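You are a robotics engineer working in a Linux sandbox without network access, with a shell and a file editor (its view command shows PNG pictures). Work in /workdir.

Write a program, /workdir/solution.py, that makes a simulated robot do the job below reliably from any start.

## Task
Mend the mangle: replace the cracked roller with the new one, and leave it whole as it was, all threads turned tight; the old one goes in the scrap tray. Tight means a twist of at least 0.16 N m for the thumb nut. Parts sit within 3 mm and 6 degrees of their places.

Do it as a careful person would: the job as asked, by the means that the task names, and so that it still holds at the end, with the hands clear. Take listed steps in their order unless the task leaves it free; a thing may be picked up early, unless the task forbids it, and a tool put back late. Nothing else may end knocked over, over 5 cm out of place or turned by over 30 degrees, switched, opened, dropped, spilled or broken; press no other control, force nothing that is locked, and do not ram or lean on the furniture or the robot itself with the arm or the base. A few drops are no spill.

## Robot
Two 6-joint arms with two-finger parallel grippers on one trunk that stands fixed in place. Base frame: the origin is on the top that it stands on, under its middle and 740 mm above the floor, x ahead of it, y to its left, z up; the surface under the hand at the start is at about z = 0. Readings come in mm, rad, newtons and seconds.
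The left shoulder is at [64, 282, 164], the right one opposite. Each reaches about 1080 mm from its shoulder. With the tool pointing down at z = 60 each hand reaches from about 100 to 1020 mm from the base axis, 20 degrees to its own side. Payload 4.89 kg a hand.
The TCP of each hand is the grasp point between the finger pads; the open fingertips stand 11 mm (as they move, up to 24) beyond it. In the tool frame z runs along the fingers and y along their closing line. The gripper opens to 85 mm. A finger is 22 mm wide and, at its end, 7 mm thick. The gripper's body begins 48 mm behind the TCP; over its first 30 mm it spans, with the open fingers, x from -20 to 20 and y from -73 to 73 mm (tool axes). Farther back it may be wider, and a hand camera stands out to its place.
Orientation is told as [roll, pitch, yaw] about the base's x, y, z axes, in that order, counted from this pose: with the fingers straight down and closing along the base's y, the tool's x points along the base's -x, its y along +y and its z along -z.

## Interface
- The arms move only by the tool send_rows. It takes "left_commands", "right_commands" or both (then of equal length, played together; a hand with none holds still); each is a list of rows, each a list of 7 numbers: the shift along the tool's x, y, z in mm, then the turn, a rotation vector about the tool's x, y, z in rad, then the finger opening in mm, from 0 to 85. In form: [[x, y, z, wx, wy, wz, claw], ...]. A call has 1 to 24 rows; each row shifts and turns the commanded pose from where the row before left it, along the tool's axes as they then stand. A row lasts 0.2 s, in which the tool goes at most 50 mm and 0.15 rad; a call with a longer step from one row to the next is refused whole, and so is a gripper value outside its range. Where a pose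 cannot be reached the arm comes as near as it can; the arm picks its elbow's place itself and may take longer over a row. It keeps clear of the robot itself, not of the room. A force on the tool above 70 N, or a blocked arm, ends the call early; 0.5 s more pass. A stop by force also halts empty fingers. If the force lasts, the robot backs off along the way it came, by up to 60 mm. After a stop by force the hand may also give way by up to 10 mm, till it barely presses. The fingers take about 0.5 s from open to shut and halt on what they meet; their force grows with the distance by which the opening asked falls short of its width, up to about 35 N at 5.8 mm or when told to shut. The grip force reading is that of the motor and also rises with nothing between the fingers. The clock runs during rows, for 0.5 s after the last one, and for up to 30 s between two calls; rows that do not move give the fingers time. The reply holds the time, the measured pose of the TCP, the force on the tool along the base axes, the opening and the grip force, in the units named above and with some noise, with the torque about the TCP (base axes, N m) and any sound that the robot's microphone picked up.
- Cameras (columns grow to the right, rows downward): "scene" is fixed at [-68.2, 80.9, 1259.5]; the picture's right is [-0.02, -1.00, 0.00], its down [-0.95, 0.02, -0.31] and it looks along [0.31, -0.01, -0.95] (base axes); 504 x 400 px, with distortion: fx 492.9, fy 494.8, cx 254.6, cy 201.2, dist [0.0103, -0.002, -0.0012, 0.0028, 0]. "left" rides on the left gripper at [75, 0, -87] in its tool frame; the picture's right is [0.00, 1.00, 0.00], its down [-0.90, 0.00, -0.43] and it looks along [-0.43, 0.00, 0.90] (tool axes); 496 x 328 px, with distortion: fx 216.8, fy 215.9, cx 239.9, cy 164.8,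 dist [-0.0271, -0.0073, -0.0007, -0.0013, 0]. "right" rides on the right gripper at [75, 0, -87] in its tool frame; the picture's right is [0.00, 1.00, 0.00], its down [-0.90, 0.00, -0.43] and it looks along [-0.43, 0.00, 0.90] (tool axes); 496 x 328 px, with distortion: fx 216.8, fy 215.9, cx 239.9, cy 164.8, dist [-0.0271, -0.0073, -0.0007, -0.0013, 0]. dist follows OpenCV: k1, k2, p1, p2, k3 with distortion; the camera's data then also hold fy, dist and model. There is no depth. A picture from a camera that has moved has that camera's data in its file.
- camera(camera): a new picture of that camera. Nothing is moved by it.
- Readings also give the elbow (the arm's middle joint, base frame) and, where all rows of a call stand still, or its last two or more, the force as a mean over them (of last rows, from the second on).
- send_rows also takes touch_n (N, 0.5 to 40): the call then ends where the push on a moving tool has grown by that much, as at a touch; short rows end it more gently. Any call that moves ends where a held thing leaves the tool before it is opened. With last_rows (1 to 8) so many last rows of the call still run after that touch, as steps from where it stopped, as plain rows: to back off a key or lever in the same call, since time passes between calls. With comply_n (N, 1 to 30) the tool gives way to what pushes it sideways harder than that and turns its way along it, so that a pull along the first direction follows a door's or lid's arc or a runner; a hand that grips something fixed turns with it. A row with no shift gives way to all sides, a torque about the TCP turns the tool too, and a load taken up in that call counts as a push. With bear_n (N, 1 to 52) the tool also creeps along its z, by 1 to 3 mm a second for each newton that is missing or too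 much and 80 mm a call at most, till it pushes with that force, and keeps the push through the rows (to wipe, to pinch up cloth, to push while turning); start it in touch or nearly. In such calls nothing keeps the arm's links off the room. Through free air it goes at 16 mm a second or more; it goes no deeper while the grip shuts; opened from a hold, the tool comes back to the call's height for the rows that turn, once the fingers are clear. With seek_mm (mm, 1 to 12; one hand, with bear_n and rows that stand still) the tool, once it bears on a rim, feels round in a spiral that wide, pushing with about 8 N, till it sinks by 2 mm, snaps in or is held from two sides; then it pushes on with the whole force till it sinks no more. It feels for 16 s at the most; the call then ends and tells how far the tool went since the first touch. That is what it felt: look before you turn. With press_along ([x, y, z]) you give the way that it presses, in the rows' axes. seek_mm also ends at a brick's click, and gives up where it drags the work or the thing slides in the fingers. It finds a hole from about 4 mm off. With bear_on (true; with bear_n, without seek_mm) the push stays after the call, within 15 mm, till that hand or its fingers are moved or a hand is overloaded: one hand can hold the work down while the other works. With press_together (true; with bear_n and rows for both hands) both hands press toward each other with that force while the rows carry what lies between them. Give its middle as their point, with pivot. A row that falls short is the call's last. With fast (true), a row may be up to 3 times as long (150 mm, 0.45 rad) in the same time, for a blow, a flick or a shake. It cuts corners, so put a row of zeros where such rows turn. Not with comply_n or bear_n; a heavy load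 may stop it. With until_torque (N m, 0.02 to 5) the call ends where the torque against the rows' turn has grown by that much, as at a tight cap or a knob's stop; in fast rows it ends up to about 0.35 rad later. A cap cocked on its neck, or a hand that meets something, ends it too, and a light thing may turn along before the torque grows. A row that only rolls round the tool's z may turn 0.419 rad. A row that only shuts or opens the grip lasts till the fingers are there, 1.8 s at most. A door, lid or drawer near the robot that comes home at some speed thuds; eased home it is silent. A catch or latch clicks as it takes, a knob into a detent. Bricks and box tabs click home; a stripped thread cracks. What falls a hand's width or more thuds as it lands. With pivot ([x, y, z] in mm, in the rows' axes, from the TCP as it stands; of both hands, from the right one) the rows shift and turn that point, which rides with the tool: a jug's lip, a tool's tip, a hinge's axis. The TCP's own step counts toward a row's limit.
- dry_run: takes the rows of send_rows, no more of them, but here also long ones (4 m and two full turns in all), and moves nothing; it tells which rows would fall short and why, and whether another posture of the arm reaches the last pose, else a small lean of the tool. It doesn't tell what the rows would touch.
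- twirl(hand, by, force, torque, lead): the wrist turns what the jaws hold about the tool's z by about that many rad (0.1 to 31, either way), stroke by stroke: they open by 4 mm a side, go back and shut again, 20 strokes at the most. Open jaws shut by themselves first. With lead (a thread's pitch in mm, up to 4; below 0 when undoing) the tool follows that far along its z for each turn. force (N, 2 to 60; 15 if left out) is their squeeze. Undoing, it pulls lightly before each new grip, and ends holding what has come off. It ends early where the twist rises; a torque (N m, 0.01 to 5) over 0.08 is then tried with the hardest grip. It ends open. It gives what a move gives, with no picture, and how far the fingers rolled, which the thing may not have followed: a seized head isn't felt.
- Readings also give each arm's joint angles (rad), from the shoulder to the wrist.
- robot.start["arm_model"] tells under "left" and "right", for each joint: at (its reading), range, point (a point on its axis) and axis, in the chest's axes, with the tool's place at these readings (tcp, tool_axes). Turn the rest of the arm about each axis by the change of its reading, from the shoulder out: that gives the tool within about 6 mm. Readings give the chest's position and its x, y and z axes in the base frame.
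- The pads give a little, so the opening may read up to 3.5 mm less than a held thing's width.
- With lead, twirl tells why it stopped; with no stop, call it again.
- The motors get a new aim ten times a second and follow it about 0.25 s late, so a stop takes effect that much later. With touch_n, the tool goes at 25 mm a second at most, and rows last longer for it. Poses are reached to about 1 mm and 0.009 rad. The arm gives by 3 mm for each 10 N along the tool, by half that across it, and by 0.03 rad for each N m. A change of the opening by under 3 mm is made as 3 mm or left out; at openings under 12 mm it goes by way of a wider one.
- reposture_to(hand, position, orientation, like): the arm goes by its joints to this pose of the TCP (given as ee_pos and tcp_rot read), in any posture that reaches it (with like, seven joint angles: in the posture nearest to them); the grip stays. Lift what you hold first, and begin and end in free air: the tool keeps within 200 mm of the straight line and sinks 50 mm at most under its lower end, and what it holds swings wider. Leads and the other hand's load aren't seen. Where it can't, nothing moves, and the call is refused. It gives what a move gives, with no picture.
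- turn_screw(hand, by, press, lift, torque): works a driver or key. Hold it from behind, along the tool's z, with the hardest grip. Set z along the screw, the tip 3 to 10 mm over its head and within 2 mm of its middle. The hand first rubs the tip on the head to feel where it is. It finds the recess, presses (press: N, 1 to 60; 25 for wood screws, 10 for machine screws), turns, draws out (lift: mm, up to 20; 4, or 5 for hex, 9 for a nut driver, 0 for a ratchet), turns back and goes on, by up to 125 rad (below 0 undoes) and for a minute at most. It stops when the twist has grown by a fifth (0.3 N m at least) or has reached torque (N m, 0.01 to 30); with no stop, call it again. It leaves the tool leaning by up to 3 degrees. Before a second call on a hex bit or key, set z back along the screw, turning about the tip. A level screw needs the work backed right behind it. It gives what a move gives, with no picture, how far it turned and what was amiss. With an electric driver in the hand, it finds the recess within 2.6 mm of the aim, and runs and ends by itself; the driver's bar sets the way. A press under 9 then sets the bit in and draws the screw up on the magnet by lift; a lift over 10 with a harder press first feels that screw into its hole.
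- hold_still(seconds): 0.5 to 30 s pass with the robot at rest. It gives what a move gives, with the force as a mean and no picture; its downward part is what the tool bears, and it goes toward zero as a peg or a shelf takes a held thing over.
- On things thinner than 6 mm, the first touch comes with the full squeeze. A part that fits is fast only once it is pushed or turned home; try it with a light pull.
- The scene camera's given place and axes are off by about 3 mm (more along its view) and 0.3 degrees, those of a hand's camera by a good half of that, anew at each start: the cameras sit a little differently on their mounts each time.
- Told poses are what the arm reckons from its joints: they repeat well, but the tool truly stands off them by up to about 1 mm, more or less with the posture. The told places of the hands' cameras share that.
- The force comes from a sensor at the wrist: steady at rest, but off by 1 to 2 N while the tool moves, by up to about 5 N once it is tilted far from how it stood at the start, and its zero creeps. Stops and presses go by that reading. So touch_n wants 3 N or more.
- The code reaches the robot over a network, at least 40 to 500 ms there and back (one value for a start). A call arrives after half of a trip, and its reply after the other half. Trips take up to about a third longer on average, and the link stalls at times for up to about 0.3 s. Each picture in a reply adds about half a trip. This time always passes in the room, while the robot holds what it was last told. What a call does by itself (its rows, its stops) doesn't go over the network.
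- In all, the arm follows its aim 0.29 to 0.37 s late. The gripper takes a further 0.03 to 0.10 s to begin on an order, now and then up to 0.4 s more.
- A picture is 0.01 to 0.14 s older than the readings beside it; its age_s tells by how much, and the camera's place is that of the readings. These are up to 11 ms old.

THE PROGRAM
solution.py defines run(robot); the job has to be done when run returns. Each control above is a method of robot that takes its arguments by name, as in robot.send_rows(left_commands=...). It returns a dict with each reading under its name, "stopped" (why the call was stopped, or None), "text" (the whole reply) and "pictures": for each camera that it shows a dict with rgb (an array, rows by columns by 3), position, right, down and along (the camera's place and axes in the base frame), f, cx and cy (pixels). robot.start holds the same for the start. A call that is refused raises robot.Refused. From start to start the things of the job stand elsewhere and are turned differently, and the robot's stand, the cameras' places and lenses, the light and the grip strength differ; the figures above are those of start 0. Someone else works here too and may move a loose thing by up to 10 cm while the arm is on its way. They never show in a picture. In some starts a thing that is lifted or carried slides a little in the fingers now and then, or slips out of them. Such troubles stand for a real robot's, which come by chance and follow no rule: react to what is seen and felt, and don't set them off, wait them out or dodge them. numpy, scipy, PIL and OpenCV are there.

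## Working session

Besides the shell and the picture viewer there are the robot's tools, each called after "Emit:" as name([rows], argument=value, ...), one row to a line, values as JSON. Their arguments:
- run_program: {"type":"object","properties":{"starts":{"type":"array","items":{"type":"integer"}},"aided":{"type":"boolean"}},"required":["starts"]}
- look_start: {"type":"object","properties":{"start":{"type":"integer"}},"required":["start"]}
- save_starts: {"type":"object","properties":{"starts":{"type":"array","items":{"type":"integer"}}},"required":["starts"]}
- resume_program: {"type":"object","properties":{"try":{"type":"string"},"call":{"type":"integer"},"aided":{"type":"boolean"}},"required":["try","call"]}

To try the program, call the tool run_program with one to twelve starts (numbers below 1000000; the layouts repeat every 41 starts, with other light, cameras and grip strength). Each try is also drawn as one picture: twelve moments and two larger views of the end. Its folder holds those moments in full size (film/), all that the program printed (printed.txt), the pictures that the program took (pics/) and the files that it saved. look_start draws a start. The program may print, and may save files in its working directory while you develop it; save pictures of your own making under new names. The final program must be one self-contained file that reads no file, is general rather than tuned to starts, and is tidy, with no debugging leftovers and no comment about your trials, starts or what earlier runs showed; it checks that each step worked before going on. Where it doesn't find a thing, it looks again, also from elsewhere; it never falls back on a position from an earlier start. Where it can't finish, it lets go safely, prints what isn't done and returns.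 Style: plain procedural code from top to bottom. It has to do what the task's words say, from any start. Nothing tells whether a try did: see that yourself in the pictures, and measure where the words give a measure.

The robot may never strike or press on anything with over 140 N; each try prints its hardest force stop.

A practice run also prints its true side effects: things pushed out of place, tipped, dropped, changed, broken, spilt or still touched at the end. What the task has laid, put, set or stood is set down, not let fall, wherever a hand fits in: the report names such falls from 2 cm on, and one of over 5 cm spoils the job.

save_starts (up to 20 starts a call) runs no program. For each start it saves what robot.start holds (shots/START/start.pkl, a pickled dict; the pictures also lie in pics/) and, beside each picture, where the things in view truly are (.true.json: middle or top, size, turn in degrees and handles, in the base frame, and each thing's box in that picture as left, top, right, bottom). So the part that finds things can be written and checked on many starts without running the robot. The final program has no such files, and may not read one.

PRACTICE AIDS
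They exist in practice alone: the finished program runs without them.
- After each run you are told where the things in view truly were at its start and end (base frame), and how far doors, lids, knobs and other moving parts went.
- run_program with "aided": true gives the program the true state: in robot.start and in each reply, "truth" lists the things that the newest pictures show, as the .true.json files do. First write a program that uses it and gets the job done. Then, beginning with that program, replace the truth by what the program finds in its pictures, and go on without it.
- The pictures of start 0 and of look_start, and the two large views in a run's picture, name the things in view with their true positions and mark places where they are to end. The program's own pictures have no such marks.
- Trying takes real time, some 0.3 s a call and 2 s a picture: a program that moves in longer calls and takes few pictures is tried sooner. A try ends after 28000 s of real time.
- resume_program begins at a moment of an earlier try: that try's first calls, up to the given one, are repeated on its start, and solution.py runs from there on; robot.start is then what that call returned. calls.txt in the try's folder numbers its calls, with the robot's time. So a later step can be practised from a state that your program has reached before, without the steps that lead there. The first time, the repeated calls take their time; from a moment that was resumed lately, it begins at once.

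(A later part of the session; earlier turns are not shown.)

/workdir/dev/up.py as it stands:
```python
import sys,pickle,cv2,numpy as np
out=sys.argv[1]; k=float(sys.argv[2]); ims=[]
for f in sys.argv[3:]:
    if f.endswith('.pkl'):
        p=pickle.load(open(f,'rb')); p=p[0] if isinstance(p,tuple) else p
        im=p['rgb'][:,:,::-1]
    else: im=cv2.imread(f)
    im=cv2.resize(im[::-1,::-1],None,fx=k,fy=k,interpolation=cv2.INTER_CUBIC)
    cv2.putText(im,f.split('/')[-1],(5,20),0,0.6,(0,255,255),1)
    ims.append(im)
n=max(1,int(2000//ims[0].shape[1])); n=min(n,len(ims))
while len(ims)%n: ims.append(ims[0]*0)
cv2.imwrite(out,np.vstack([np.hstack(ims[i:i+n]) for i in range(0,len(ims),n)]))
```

```bash
cd /workdir; cat > dev/lib1.py <<'E'
import numpy as np, cv2, pickle, time
from scipy.spatial.transform import Rotation as Rot
R0=np.diag([-1.,1.,-1.])
S={}
PI=np.pi
def ori(roll=0,pitch=0,yaw=0):
    return Rot.from_euler('xyz',[roll,pitch,yaw]).as_matrix()@R0
def pose(h):
    r=S['r']; return np.array(r[h+'_ee_pos'],float), ori(*r[h+'_tcp_rot'])
def note(r):
    S['r']=r; return r
def force(h):
    r=S['r']; return np.array(r.get(h+'_mean force',r[h+'_wrist_force']))
def brief(h,tag=''):
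    r=S['r']
    print(tag,'t',r['t'],h[0],r[h+'_ee_pos'],r[h+'_tcp_rot'],'F',force(h).round(1).tolist(),'T',r[h+'_ft_torque'],'op',r[h+'_opening'],r[h+'_grip_force'],'q6',r[h+'_joint angles'][6],(r['stopped'] or '')[:90],r.get('sound',''))
def rows_to(p0,Ra,p1,Rb,claw,step=45,turn=0.14):
    w=Rot.from_matrix(Ra.T@Rb).as_rotvec()
    n=max(1,int(np.ceil(max(np.linalg.norm(p1-p0)/step,np.linalg.norm(w)/turn))))
    rows=[];R=Ra
    for i in range(n):
        rows.append([*map(float,R.T@(p1-p0)/n),*map(float,w/n),float(claw)])
        R=R@Rot.from_rotvec(w/n).as_matrix()
    return rows
def send(h,rows,**kw):
    for i in range(0,len(rows),24):
        r=note(S['robot'].send_rows(**{h+'_commands':[[float(x) for x in q] for q in rows[i:i+24]]},**kw))
        if r['stopped']:
            S[h]=pose(h); S[h+'claw']=rows[-1][6]; return r
    p,R=S[h]
    for q in rows:
        p=p+R@np.array(q[:3],float); R=R@Rot.from_rotvec(q[3:6]).as_matrix()
    S[h]=(p,R); S[h+'claw']=rows[-1][6]
    return r
def still(h,n=1,claw=None):
    return [[0,0,0,0,0,0,S[h+'claw'] if claw is None else claw]]*n
def move(h,p,R=None,claw=None,step=45,rest=0,**kw):
    p0,Ra=S[h]
    if R is None:R=Ra
    if claw is None: claw=S[h+'claw']
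    return send(h,rows_to(p0,Ra,np.array(p,float),R,claw,step)+still(h,rest,claw),**kw)
def fine(h,p,R=None,claw=None):
    if R is None:R=S[h][1]
    move(h,p,R,claw,rest=2); S[h]=pose(h)
    if np.linalg.norm(S[h][0]-p)>0.35 or np.linalg.norm(Rot.from_matrix(S[h][1].T@R).as_rotvec())>0.004: move(h,p,R,rest=1)
def rel(h,d,**kw):
    return move(h,S[h][0]+np.array(d,float),**kw)
def grip(h,claw):
    return send(h,still(h,3,claw))
def roll(a,claw,dz=0,rate=0.41):
    n=max(1,int(np.ceil(abs(a)/rate))); return [[0,0,dz/n,0,0,a/n,claw]]*n
def q6(h): return S['r'][h+'_joint angles'][6]
def snap(c,name=None):
    r=S['robot'].camera(camera=c)
    pic=r['pictures'][c]
    if name: pickle.dump((pic,r.get('truth'),{k:v for k,v in r.items() if k not in('pictures','truth','text')}),open(name+'.pkl','wb'))
    S['truth']=r.get('truth')
    return pic
def tr(n):
    print('   ',[(t['name'],t['centre'],t.get('yaw'),t.get('tilt')) for t in S['truth'] if n in t['name']])
def begin(robot):
    S['robot']=robot; S['r']=robot.start
    for h in('left','right'):
        S[h]=pose(h); S[h+'claw']=85 if robot.start[h+'_grip_force']<5 else 0
def cam_pose(cp,target,yaw=None):
    d=np.array(target,float)-np.array(cp,float); d/=np.linalg.norm(d)
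    el=np.arccos(-d[2]); yaw=np.arctan2(d[1],d[0]) if yaw is None else yaw
    R=ori(0,-(el-0.445),yaw)
    return np.array(cp,float)-R@np.array([75,0,-87.]),R
E
cat dev/lib1.py > solution.py; cat >> solution.py <<'E'
def undo(h,c,probe=False):
    move(h,[c[0],c[1],290],ori(),claw=46); fine(h,[c[0],c[1],265]); fine(h,[c[0],c[1],236]); 
    send(h,roll(2.9-q6(h),46)); brief(h,'wound')
    tot=0
    if probe:
        grip(h,0); brief(h,'grip')
        for i in range(8):
            send(h,roll(-0.04,0)+still(h,1)); brief(h,'slow'); tot+=0.04
    for k in range(12):
        a=-2.9-q6(h); 
        send(h,still(h,1,0)+roll(a,0,a/2/PI*1.25)+still(h,1,0)); brief(h,'turned'); tot-=a
        f0=force(h)[2]
        send(h,[[0,0,-2,0,0,0,0]]+still(h,2)); brief(h,f'pull {tot:.1f}')
        if force(h)[2]-f0>-3: break
        send(h,[[0,0,2,0,0,0,0]]+still(h,1,42)+roll(5.8,42))
    rel(h,[0,0,25],step=10); brief(h,'off')
def put(h,p,R,claw,name):
    move(h,[p[0],p[1],300],R); move(h,[p[0],p[1],p[2]+12],R,rest=2); brief(h,'above')
    rel(h,[0,0,-25],step=2.5,touch_n=4); brief(h,'touch'); snap(h,name+'_held')
    grip(h,claw); brief(h,'open'); rel(h,[0,0,40]); snap(h,name+'_up'); move(h,[p[0],p[1],300]);
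def run(robot):
    begin(robot)
    h='right'
    move('left',[420,450,450])
    undo(h,[298.3,-87],True); snap(h,'n1'); move(h,[298,-87,300]); send(h,roll(0.5-q6(h),0))
    put(h,[420,-170,27],ori(),50,'nutR'); tr('nut')
    undo(h,[298.3,187]); move(h,[298,187,300]); send(h,roll(0.5-q6(h),0))
    put(h,[420,-70,27],ori(),50,'nutL'); tr('nut')
    move(h,[298,50,300],ori(),claw=85); snap(h,'y0')
    fine(h,[298,50,260],ori(0,0,PI/2),claw=55); snap(h,'y1'); fine(h,[298,50,218.5]); grip(h,0); brief(h,'yoke'); snap(h,'y2')
    for i in range(5):
        rel(h,[0,0,10],step=5,rest=2); brief(h,'lift')
    snap(h,'y3'); tr('yoke')
    move(h,[298,50,300])
    put(h,[540,-100,25.5],ori(0,0,PI/2),55,'yoke'); tr('yoke')
    move(h,[298,50,300],ori(),claw=85); snap(h,'b0')
    move(h,[350,-50,260],ori(),claw=85); snap(h,'b1')
    p,R=cam_pose([190,-50,300],[298,-50,170]); move(h,p,R); snap(h,'b2')
    move(h,[298,0,300],ori(0,0,PI/2)); move(h,[298,-50,260]); snap(h,'b3')
    move(h,[298,20,260]); snap(h,'b4')
E
```

```text
(no output)
```

Emit:
run_program(starts=[0], aided=true)

```text
start 0: the program ran to its end; ended at 164 s after 98 calls; force stops 0; side effects: none; picture: runs/008_start0/film.png
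truly, at the start (base frame, mm): new roller middle [227.0, 237.0, 21.0], turned 23.0 degrees; bearing block middle [298.0, 150.0, 166.0], turned -90.0 degrees; bearing block middle [298.0, -50.0, 166.0], turned -90.0 degrees; yoke bar middle [297.0, 50.0, 201.0], turned -90.0 degrees; thumb nut middle [298.0, 187.0, 217.0], turned -90.0 degrees; thumb nut middle [298.0, -87.0, 217.0], turned -90.0 degrees; cracked roller middle [299.0, 50.0, 130.0], turned -90.0 degrees; scrap top [318.0, -295.0, 4.0], turned -90.0 degrees; mangle leaflet middle [524.0, 450.0, 133.0], turned -86.0 degrees; cranked lower roller middle [298.0, 31.0, 84.0], turned to 0.0 degrees (shut 0.0, open 360.0)
truly, at the end (base frame, mm): new roller middle [227.0, 237.0, 21.0], turned 23.0 degrees; bearing block middle [297.0, 150.0, 166.0], turned -90.0 degrees; bearing block middle [298.0, -50.0, 166.0], turned -90.0 degrees; yoke bar middle [298.0, 51.0, 201.0], turned -90.0 degrees; thumb nut middle [298.0, 187.0, 222.0], turned 156.0 degrees; thumb nut middle [298.0, -87.0, 221.0], turned 158.0 degrees; cracked roller middle [299.0, 50.0, 130.0], turned -90.0 degrees; scrap top [318.0, -295.0, 4.0], turned -90.0 degrees; cranked lower roller middle [298.0, 31.0, 84.0], turned to 0.0 degrees (shut 0.0, open 360.0); mangle leaflet middle [524.0, 450.0, 133.0], turned -86.0 degrees; scrap tray middle [318.0, -295.0, 15.0], turned -90.0 degrees; roller cradle middle [308.0, 380.0, 13.0], turned 0.0 degrees
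truly, parts that move: cranked lower roller turns from 0 (shut) to 360 (open) degrees: 0 at the start, 0 to 0 on the way, 0 at the end
2, 0.002, -2.393] F [0.2, -0.2, -5.7] T [0.09, 0.0, 0.04] op 29.2 34.5 q6 -2.899  
turned t 106.3 r [298.3, 187.0, 241.3] [-0.002, -0.002, -2.388] F [0.4, -0.3, -3.2] T [0.11, 0.06, 0.01] op 27.8 34.7 q6 -2.906  
pull 23.2 t 107.6 r [298.3, 187.0, 241.3] [-0.002, -0.002, -2.389] F [0.4, -0.6, -6.0] T [0.14, 0.1, 0.03] op 27.8 34.9 q6 -2.906  
off t 109.0 r [298.1, 187.1, 270.2] [-0.002, 0.002, -2.389] F [0.7, -0.3, -0.5] T [0.07, 0.09, 0.02] op 0.0 28.2 q6 -2.904 stopped in row 3 (right hand): the held thing left the tool; the commanded pose is now the 
above t 116.8 r [420.6, -70.0, 39.6] [-0.002, 0.016, 0.0] F [4.6, -0.3, 0.8] T [0.08, 0.65, -0.03] op 0.0 27.9 q6 0.497  
touch t 117.9 r [420.7, -70.1, 38.6] [-0.002, 0.014, 0.0] F [1.9, -0.7, 0.5] T [0.12, 0.21, -0.03] op 0.0 28.1 q6 0.497 stopped in row 3 (right hand): the force on the tool changed by as much as was asked; the  
open t 119.8 r [420.7, -70.3, 38.7] [0.0, 0.014, -0.003] F [4.9, -0.8, 0.3] T [0.14, 0.59, -0.03] op 50.0 0.0 q6 0.501  
    [('thumb nut', [298.0, 187.0, 222.0], 156.0, 0), ('thumb nut', [298.0, -87.0, 221.0], 179.0, 0)]
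yoke t 132.0 r [298.3, 49.8, 218.6] [0.002, 0.0, 1.571] F [0.7, -0.3, 0.3] T [0.04, 0.09, 0.02] op 31.8 35.2 q6 -0.728  
lift t 133.7 r [298.2, 49.7, 223.1] [0.007, -0.002, 1.571] F [1.6, 2.5, -13.6] T [0.3, 0.03, 0.03] op 31.8 34.3 q6 -0.73  
lift t 135.2 r [298.1, 49.4, 225.4] [0.003, 0.002, 1.571] F [3.8, 3.8, -34.0] T [0.13, -0.03, 0.02] op 31.8 34.2 q6 -0.728  
lift t 136.3 r [299.3, 50.8, 249.6] [0.0, -0.002, 1.571] F [0.4, -0.6, 0.4] T [0.08, 0.11, 0.03] op 0.0 24.9 q6 -0.728 stopped in row 4 (right hand): the held thing left the tool; the commanded pose is now the 
lift t 138.1 r [299.3, 50.8, 259.6] [0.002, 0.0, 1.571] F [-0.4, -0.5, -0.2] T [0.12, -0.03, 0.02] op 0.0 25.4 q6 -0.728  
lift t 139.6 r [299.3, 50.7, 269.9] [0.002, 0.0, 1.571] F [0.2, -0.5, -0.0] T [0.04, 0.02, 0.01] op 0.0 25.2 q6 -0.728  
    [('yoke bar', [298.0, 51.0, 201.0], -90.0, 2)]
above t 145.0 r [539.9, -100.1, 36.9] [0.002, 0.0, 1.571] F [0.7, -0.2, -0.4] T [0.03, 0.04, 0.03] op 0.0 25.4 q6 -1.218  
touch t 147.1 r [540.1, -100.1, 23.6] [0.003, 0.0, 1.571] F [-0.3, 0.0, 0.8] T [0.02, -0.05, 0.04] op 0.0 25.6 q6 -1.218 stopped in row 7 (right hand): the force on the tool changed by as much as was asked; the  
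open t 148.9 r [540.0, -100.1, 23.6] [0.003, 0.0, 1.571] F [-0.1, -0.3, 0.3] T [0.03, 0.01, 0.03] op 55.1 0.0 q6 -1.218  
    [('yoke bar', [298.0, 51.0, 201.0], -90.0, 2)]
```

```bash
cd /workdir; d=$(ls -d runs/*|tail -1); cat $d/printed.txt | head -70
```

```text
wound t 10.0 r [298.7, -86.9, 235.4] [-0.002, 0.0, -2.285] F [0.2, -0.5, 0.6] T [0.09, 0.03, 0.02] op 46.2 0.0 q6 2.899  
grip t 11.5 r [298.6, -86.8, 235.5] [-0.002, 0.0, -2.281] F [-0.1, -0.4, 0.8] T [0.09, 0.01, 0.02] op 30.0 34.8 q6 2.897  
slow t 12.6 r [298.6, -86.8, 235.5] [-0.002, 0.0, -2.252] F [-0.4, 0.0, 0.3] T [0.04, -0.02, -0.18] op 29.6 34.3 q6 2.866  
slow t 13.7 r [298.6, -86.7, 235.5] [-0.002, 0.0, -2.208] F [-0.5, 0.1, 0.1] T [0.03, -0.04, -0.13] op 29.6 34.8 q6 2.824  
slow t 14.8 r [298.6, -86.7, 235.5] [-0.002, 0.0, -2.164] F [-0.2, 0.1, 0.2] T [0.02, 0.01, -0.08] op 29.2 35.1 q6 2.78  
slow t 15.9 r [298.6, -86.7, 235.5] [-0.002, 0.0, -2.124] F [0.4, -0.9, 0.1] T [0.15, 0.09, -0.06] op 29.2 34.9 q6 2.74  
slow t 17.0 r [298.6, -86.6, 235.5] [-0.002, 0.0, -2.088] F [-0.2, 0.2, 0.9] T [-0.01, -0.01, -0.02] op 28.9 35.0 q6 2.704  
slow t 18.1 r [298.4, -86.9, 235.5] [-0.002, 0.002, -2.04] F [0.6, 0.2, 0.7] T [0.05, 0.04, 0.1] op 28.5 34.8 q6 2.655  
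slow t 19.2 r [298.4, -86.9, 235.6] [-0.002, 0.0, -2.002] F [0.6, -0.5, 0.3] T [0.06, 0.11, 0.1] op 28.1 34.5 q6 2.618  
slow t 20.4 r [298.4, -86.9, 235.6] [-0.002, 0.002, -1.974] F [0.2, 0.5, 0.0] T [-0.02, 0.08, -0.27] op 28.1 34.6 q6 2.59  
turned t 24.3 r [298.5, -87.0, 236.7] [0.0, 0.002, -2.754] F [-0.5, -0.6, -0.3] T [0.11, -0.02, -0.02] op 27.8 34.7 q6 -2.913  
pull 5.8 t 25.6 r [298.5, -87.0, 236.8] [0.0, 0.002, -2.754] F [0.3, 0.0, -5.8] T [0.05, -0.02, 0.01] op 27.8 35.1 q6 -2.913  
turned t 34.2 r [298.3, -87.0, 238.3] [-0.002, -0.001, -2.766] F [0.2, 0.1, -2.6] T [0.09, -0.01, 0.01] op 29.6 34.9 q6 -2.901  
pull 11.6 t 35.5 r [298.3, -87.0, 238.3] [-0.002, -0.001, -2.768] F [0.3, 0.2, -5.8] T [0.07, -0.06, 0.04] op 29.6 34.8 q6 -2.901  
turned t 44.1 r [298.7, -86.9, 239.7] [-0.004, 0.001, -2.768] F [-0.1, -0.4, -3.4] T [0.13, -0.04, 0.0] op 29.2 34.9 q6 -2.902  
pull 17.4 t 45.5 r [298.7, -86.9, 239.7] [-0.005, 0.001, -2.768] F [0.3, -0.4, -6.3] T [0.12, -0.02, 0.0] op 29.2 35.1 q6 -2.901  
off t 46.8 r [298.4, -87.0, 267.3] [-0.005, 0.003, -2.768] F [0.6, 0.3, 0.0] T [-0.04, 0.09, 0.01] op 0.0 26.9 q6 -2.901 stopped in row 3 (right hand): the held thing left the tool; the commanded pose is now the 
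above t 54.2 r [419.7, -170.2, 39.2] [-0.005, -0.002, 0.002] F [0.2, -0.3, -0.2] T [0.05, -0.06, 0.01] op 0.0 27.6 q6 0.297  
touch t 56.5 r [420.2, -170.1, 23.9] [-0.005, -0.002, 0.002] F [0.5, -0.5, 0.9] T [0.13, 0.04, 0.03] op 0.0 27.3 q6 0.297 stopped in row 8 (right hand): the force on the tool changed by as much as was asked; the  
open t 58.4 r [420.0, -170.1, 23.8] [-0.004, -0.002, 0.002] F [0.2, 0.0, 0.6] T [-0.02, 0.0, 0.02] op 50.3 0.1 q6 0.297  
    [('thumb nut', [298.0, 187.0, 217.0], -90.0, 0), ('thumb nut', [298.0, -87.0, 221.0], 179.0, 0)]
wound t 72.2 r [298.7, 187.2, 235.6] [0.0, -0.003, -1.911] F [-0.2, -0.3, 0.3] T [0.06, -0.03, 0.01] op 46.2 0.1 q6 2.901  
turned t 76.5 r [298.4, 186.9, 237.3] [-0.002, 0.0, -2.391] F [-0.3, -0.3, 0.8] T [0.12, -0.04, 0.01] op 28.1 34.3 q6 -2.902  
pull 5.8 t 77.8 r [298.4, 186.9, 237.3] [0.0, -0.002, -2.393] F [0.1, -0.1, -5.0] T [0.14, -0.02, 0.02] op 28.1 34.7 q6 -2.901  
turned t 86.4 r [298.5, 187.2, 238.5] [-0.002, 0.002, -2.389] F [0.2, 0.1, 0.3] T [0.08, 0.06, 0.02] op 29.6 34.5 q6 -2.904  
pull 11.6 t 87.7 r [298.5, 187.2, 238.5] [-0.002, 0.002, -2.389] F [0.4, -0.0, -5.3] T [0.16, 0.01, 0.05] op 29.6 34.8 q6 -2.904  
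turned t 96.3 r [298.7, 187.4, 240.0] [0.0, 0.002, -2.393] F [0.1, 0.3, -2.7] T [0.13, 0.07, 0.03] op 29.2 34.7 q6 -2.901  
pull 17.4 t 97.7 r [298.7, 187.4, 240.0] [0.002, 0.002, -2.393] F [0.2, -0.2, -5.7] T [0.09, 0.0, 0.04] op 29.2 34.5 q6 -2.899  
turned t 106.3 r [298.3, 187.0, 241.3] [-0.002, -0.002, -2.388] F [0.4, -0.3, -3.2] T [0.11, 0.06, 0.01] op 27.8 34.7 q6 -2.906  
pull 23.2 t 107.6 r [298.3, 187.0, 241.3] [-0.002, -0.002, -2.389] F [0.4, -0.6, -6.0] T [0.14, 0.1, 0.03] op 27.8 34.9 q6 -2.906  
off t 109.0 r [298.1, 187.1, 270.2] [-0.002, 0.002, -2.389] F [0.7, -0.3, -0.5] T [0.07, 0.09, 0.02] op 0.0 28.2 q6 -2.904 stopped in row 3 (right hand): the held thing left the tool; the commanded pose is now the 
above t 116.8 r [420.6, -70.0, 39.6] [-0.002, 0.016, 0.0] F [4.6, -0.3, 0.8] T [0.08, 0.65, -0.03] op 0.0 27.9 q6 0.497  
touch t 117.9 r [420.7, -70.1, 38.6] [-0.002, 0.014, 0.0] F [1.9, -0.7, 0.5] T [0.12, 0.21, -0.03] op 0.0 28.1 q6 0.497 stopped in row 3 (right hand): the force on the tool changed by as much as was asked; the  
open t 119.8 r [420.7, -70.3, 38.7] [0.0, 0.014, -0.003] F [4.9, -0.8, 0.3] T [0.14, 0.59, -0.03] op 50.0 0.0 q6 0.501  
    [('thumb nut', [298.0, 187.0, 222.0], 156.0, 0), ('thumb nut', [298.0, -87.0, 221.0], 179.0, 0)]
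yoke t 132.0 r [298.3, 49.8, 218.6] [0.002, 0.0, 1.571] F [0.7, -0.3, 0.3] T [0.04, 0.09, 0.02] op 31.8 35.2 q6 -0.728  
lift t 133.7 r [298.2, 49.7, 223.1] [0.007, -0.002, 1.571] F [1.6, 2.5, -13.6] T [0.3, 0.03, 0.03] op 31.8 34.3 q6 -0.73  
lift t 135.2 r [298.1, 49.4, 225.4] [0.003, 0.002, 1.571] F [3.8, 3.8, -34.0] T [0.13, -0.03, 0.02] op 31.8 34.2 q6 -0.728  
lift t 136.3 r [299.3, 50.8, 249.6] [0.0, -0.002, 1.571] F [0.4, -0.6, 0.4] T [0.08, 0.11, 0.03] op 0.0 24.9 q6 -0.728 stopped in row 4 (right hand): the held thing left the tool; the commanded pose is now the 
lift t 138.1 r [299.3, 50.8, 259.6] [0.002, 0.0, 1.571] F [-0.4, -0.5, -0.2] T [0.12, -0.03, 0.02] op 0.0 25.4 q6 -0.728  
lift t 139.6 r [299.3, 50.7, 269.9] [0.002, 0.0, 1.571] F [0.2, -0.5, -0.0] T [0.04, 0.02, 0.01] op 0.0 25.2 q6 -0.728  
    [('yoke bar', [298.0, 51.0, 201.0], -90.0, 2)]
above t 145.0 r [539.9, -100.1, 36.9] [0.002, 0.0, 1.571] F [0.7, -0.2, -0.4] T [0.03, 0.04, 0.03] op 0.0 25.4 q6 -1.218  
touch t 147.1 r [540.1, -100.1, 23.6] [0.003, 0.0, 1.571] F [-0.3, 0.0, 0.8] T [0.02, -0.05, 0.04] op 0.0 25.6 q6 -1.218 stopped in row 7 (right hand): the force on the tool changed by as much as was asked; the  
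open t 148.9 r [540.0, -100.1, 23.6] [0.003, 0.0, 1.571] F [-0.1, -0.3, 0.3] T [0.03, 0.01, 0.03] op 55.1 0.0 q6 -1.218  
    [('yoke bar', [298.0, 51.0, 201.0], -90.0, 2)]
```

```bash
cd /workdir; python3 - <<'E'
s=open('solution.py').read()
s=s.replace("if force(h)[2]-f0>-3: break","if force(h)[2]>-2.5: break").replace("send(h,[[0,0,2,0,0,0,0]]+still(h,1,42)+roll(5.8,42))","send(h,[[0,0,S[h][0][2]-pose(h)[0][2],0,0,0,0]]+still(h,1,38)+roll(5.8,38))")
s=s.replace("[298.3,-87],True","[298.3,-87]").replace("[420,-170,27]","[460,-170,27]").replace("[420,-70,27]","[460,-70,27]").replace("[540,-100,25.5]","[560,-100,25.5]")
open('solution.py','w').write(s)
E
```

```text
(no output)
```

Emit:
run_program(starts=[0], aided=true)

```text
start 0: the program ran to its end; ended at 228 s after 110 calls; force stops 0; side effects: none; picture: runs/009_start0/film.png
truly, at the start (base frame, mm): new roller middle [227.0, 237.0, 21.0], turned 23.0 degrees; bearing block middle [298.0, 150.0, 166.0], turned -90.0 degrees; bearing block middle [298.0, -50.0, 166.0], turned -90.0 degrees; yoke bar middle [297.0, 50.0, 201.0], turned -90.0 degrees; thumb nut middle [298.0, 187.0, 217.0], turned -90.0 degrees; thumb nut middle [298.0, -87.0, 217.0], turned -90.0 degrees; cracked roller middle [299.0, 50.0, 130.0], turned -90.0 degrees; scrap top [318.0, -295.0, 4.0], turned -90.0 degrees; mangle leaflet middle [524.0, 450.0, 133.0], turned -86.0 degrees; cranked lower roller middle [298.0, 31.0, 84.0], turned to 0.0 degrees (shut 0.0, open 360.0)
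truly, at the end (base frame, mm): new roller middle [227.0, 237.0, 21.0], turned 23.0 degrees; bearing block middle [297.0, 150.0, 166.0], turned -90.0 degrees; bearing block middle [297.0, -50.0, 166.0], turned -90.0 degrees; yoke bar middle [560.0, -98.0, 8.0], turned -90.0 degrees; thumb nut middle [464.0, -68.0, 8.0], turned -157.0 degrees; cracked roller middle [299.0, 50.0, 130.0], turned -90.0 degrees; scrap top [318.0, -295.0, 4.0], turned -90.0 degrees; cranked lower roller middle [298.0, 31.0, 84.0], turned to 0.0 degrees (shut 0.0, open 360.0); mangle leaflet middle [524.0, 450.0, 133.0], turned -86.0 degrees; scrap tray middle [318.0, -295.0, 15.0], turned -90.0 degrees; roller cradle middle [308.0, 380.0, 13.0], turned 0.0 degrees
truly, parts that move: cranked lower roller turns from 0 (shut) to 360 (open) degrees: 0 at the start, 0 to 0 on the way, 0 at the end
 t 158.2 r [298.0, 186.9, 246.1] [0.005, -0.002, -2.387] F [0.0, -0.2, 0.5] T [0.07, 0.01, 0.0] op 29.2 35.1 q6 -2.902  
pull 34.8 t 159.5 r [298.0, 186.9, 246.1] [0.007, -0.002, -2.389] F [0.1, 0.2, -5.2] T [0.03, -0.06, 0.03] op 29.2 35.1 q6 -2.902  
turned t 168.2 r [297.8, 187.0, 248.9] [0.003, 0.0, -2.391] F [-0.2, 0.2, -0.4] T [-0.02, -0.04, 0.02] op 27.8 34.6 q6 -2.901  
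pull 40.6 t 169.4 r [298.0, 186.9, 250.5] [0.003, 0.0, -2.393] F [0.5, -0.2, -0.7] T [0.04, 0.14, 0.01] op 27.8 34.3 q6 -2.901  
off t 170.8 r [297.7, 187.0, 275.8] [0.003, 0.0, -2.391] F [0.2, 0.0, -0.2] T [0.01, 0.03, 0.02] op 27.8 34.6 q6 -2.901  
above t 178.7 r [463.7, -68.1, 40.7] [0.004, -0.006, 0.012] F [0.6, -0.1, -0.5] T [0.09, 0.02, 0.04] op 27.8 34.3 q6 0.45  
touch t 180.2 r [463.9, -68.3, 34.3] [0.004, -0.006, 0.012] F [0.1, -0.4, 0.8] T [0.05, 0.0, 0.04] op 27.8 35.2 q6 0.45 stopped in row 5 (right hand): the force on the tool changed by as much as was asked; the  
open t 181.9 r [463.9, -68.3, 34.2] [0.004, -0.006, 0.012] F [0.0, -0.3, 0.6] T [0.04, -0.01, 0.04] op 50.0 0.1 q6 0.45  
    [('thumb nut', [464.0, -68.0, 8.0], -157.0, 0), ('thumb nut', [460.0, -169.0, 8.0], -158.0, 0)]
yoke t 195.6 r [297.7, 49.8, 219.3] [0.002, -0.003, 1.572] F [-0.3, -0.6, 0.8] T [0.05, -0.02, 0.02] op 31.8 35.1 q6 -0.73  
lift t 197.2 r [297.7, 49.9, 228.8] [0.002, -0.003, 1.572] F [-0.2, -0.2, -1.0] T [0.08, -0.05, 0.02] op 31.8 35.3 q6 -0.73  
lift t 198.7 r [297.6, 49.7, 238.6] [0.002, -0.003, 1.572] F [0.1, -0.1, -0.8] T [0.0, 0.08, 0.02] op 31.8 34.5 q6 -0.73  
lift t 200.2 r [297.5, 49.9, 248.8] [0.002, -0.003, 1.572] F [0.3, -0.3, -1.1] T [0.04, 0.07, 0.02] op 31.8 34.7 q6 -0.73  
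lift t 201.7 r [297.7, 49.8, 258.9] [0.002, -0.003, 1.572] F [0.4, -0.2, -1.4] T [0.02, 0.03, 0.0] op 31.8 35.1 q6 -0.73  
lift t 203.2 r [297.6, 49.9, 269.0] [0.002, -0.003, 1.572] F [0.0, -0.6, -1.2] T [0.13, 0.03, 0.02] op 31.8 34.8 q6 -0.73  
    [('yoke bar', [297.0, 50.0, 251.0], -90.0, 1)]
above t 208.9 r [560.2, -98.6, 38.2] [-0.002, -0.002, 1.573] F [0.4, -0.1, -1.2] T [0.05, 0.04, 0.03] op 31.8 34.9 q6 -1.23  
touch t 211.0 r [560.5, -98.6, 26.6] [-0.002, -0.003, 1.573] F [1.0, -0.3, 0.8] T [0.02, 0.1, 0.02] op 31.8 35.2 q6 -1.23 stopped in row 7 (right hand): the force on the tool changed by as much as was asked; the  
open t 212.7 r [560.4, -98.6, 26.6] [-0.002, -0.003, 1.573] F [0.5, -0.2, 0.7] T [-0.01, 0.07, 0.02] op 55.1 0.0 q6 -1.23  
    [('yoke bar', [560.0, -98.0, 8.0], -90.0, 0)]
```

```bash
cd /workdir; d=runs/009_start0; grep -E 'pull|wound|off' $d/printed.txt|head -18; python3 dev/up.py dev/v.png 2 $d/y0.pkl $d/y3.pkl $d/b0.pkl $d/b1.pkl $d/b2.pkl $d/b4.pkl;  python3 dev/up.py dev/v2.png 2 $d/nutR_held.pkl $d/nutL_up.pkl $d/yoke_up.pkl $d/b3.pkl; tail -3 $d/calls.txt
```

```text
wound t 10.0 r [298.7, -86.9, 235.4] [-0.002, 0.0, -2.285] F [0.2, -0.5, 0.6] T [0.09, 0.03, 0.02] op 46.2 0.0 q6 2.899  
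pull 5.8 t 15.6 r [298.5, -86.8, 236.8] [-0.003, 0.001, -2.766] F [0.4, -0.0, -4.7] T [0.08, 0.01, 0.05] op 27.8 34.3 q6 -2.902  
pull 11.6 t 25.5 r [298.5, -87.2, 238.2] [-0.002, 0.0, -2.767] F [0.4, 0.1, -5.5] T [0.1, -0.03, 0.03] op 29.6 34.5 q6 -2.902  
pull 17.4 t 35.4 r [298.6, -87.1, 239.5] [-0.005, 0.002, -2.768] F [0.3, 0.3, -6.1] T [0.08, -0.01, 0.0] op 29.2 34.6 q6 -2.902  
pull 23.2 t 45.5 r [298.3, -86.9, 241.6] [-0.002, -0.002, -2.761] F [0.5, -0.3, -5.7] T [0.13, -0.03, 0.01] op 27.8 35.0 q6 -2.908  
pull 29.0 t 56.4 r [298.6, -87.0, 243.5] [-0.004, 0.003, -2.768] F [1.2, 0.5, -7.2] T [0.03, 0.05, 0.03] op 29.6 34.2 q6 -2.901  
pull 34.8 t 67.2 r [298.7, -87.0, 246.3] [-0.002, 0.004, -2.773] F [0.7, 0.4, -5.1] T [0.06, -0.05, 0.04] op 29.2 35.0 q6 -2.896  
pull 40.6 t 77.1 r [298.3, -87.3, 251.6] [-0.002, 0.0, -2.766] F [0.2, 0.1, -0.4] T [-0.01, 0.06, 0.02] op 27.8 34.3 q6 -2.901  
off t 78.4 r [298.0, -87.1, 276.8] [-0.002, 0.0, -2.766] F [0.3, 0.2, -0.6] T [-0.02, 0.05, 0.0] op 27.8 34.9 q6 -2.901  
wound t 102.3 r [298.2, 186.8, 236.2] [0.002, 0.0, -1.91] F [-0.4, 0.0, 0.2] T [0.03, -0.06, 0.02] op 45.9 0.0 q6 2.901  
pull 5.8 t 108.1 r [298.1, 186.9, 237.4] [0.004, 0.0, -2.389] F [-0.0, 0.4, -4.9] T [0.01, -0.1, 0.0] op 28.1 34.9 q6 -2.902  
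pull 11.6 t 118.0 r [298.3, 187.1, 238.4] [0.004, 0.0, -2.388] F [-0.1, -0.2, -5.4] T [0.11, -0.04, 0.05] op 29.6 34.9 q6 -2.904  
pull 17.4 t 128.8 r [298.2, 187.1, 239.7] [0.005, 0.0, -2.388] F [0.4, 0.6, -5.8] T [-0.06, 0.05, 0.01] op 29.2 34.4 q6 -2.904  
pull 23.2 t 139.6 r [298.2, 186.8, 241.4] [0.004, -0.002, -2.393] F [0.6, 0.2, -5.7] T [-0.02, 0.05, 0.05] op 27.8 34.7 q6 -2.899  
pull 29.0 t 149.5 r [298.2, 187.1, 243.5] [0.002, 0.0, -2.391] F [0.6, -0.4, -6.2] T [0.14, 0.05, 0.04] op 29.6 35.2 q6 -2.902  
pull 34.8 t 159.5 r [298.0, 186.9, 246.1] [0.007, -0.002, -2.389] F [0.1, 0.2, -5.2] T [0.03, -0.06, 0.03] op 29.2 35.1 q6 -2.902  
pull 40.6 t 169.4 r [298.0, 186.9, 250.5] [0.003, 0.0, -2.393] F [0.5, -0.2, -0.7] T [0.04, 0.14, 0.01] op 27.8 34.3 q6 -2.901  
off t 170.8 r [297.7, 187.0, 275.8] [0.003, 0.0, -2.391] F [0.2, 0.0, -0.2] T [0.01, 0.03, 0.02] op 27.8 34.6 q6 -2.901  
108 226.3 s camera
109 227.5 s send_rows
110 227.6 s camera
```

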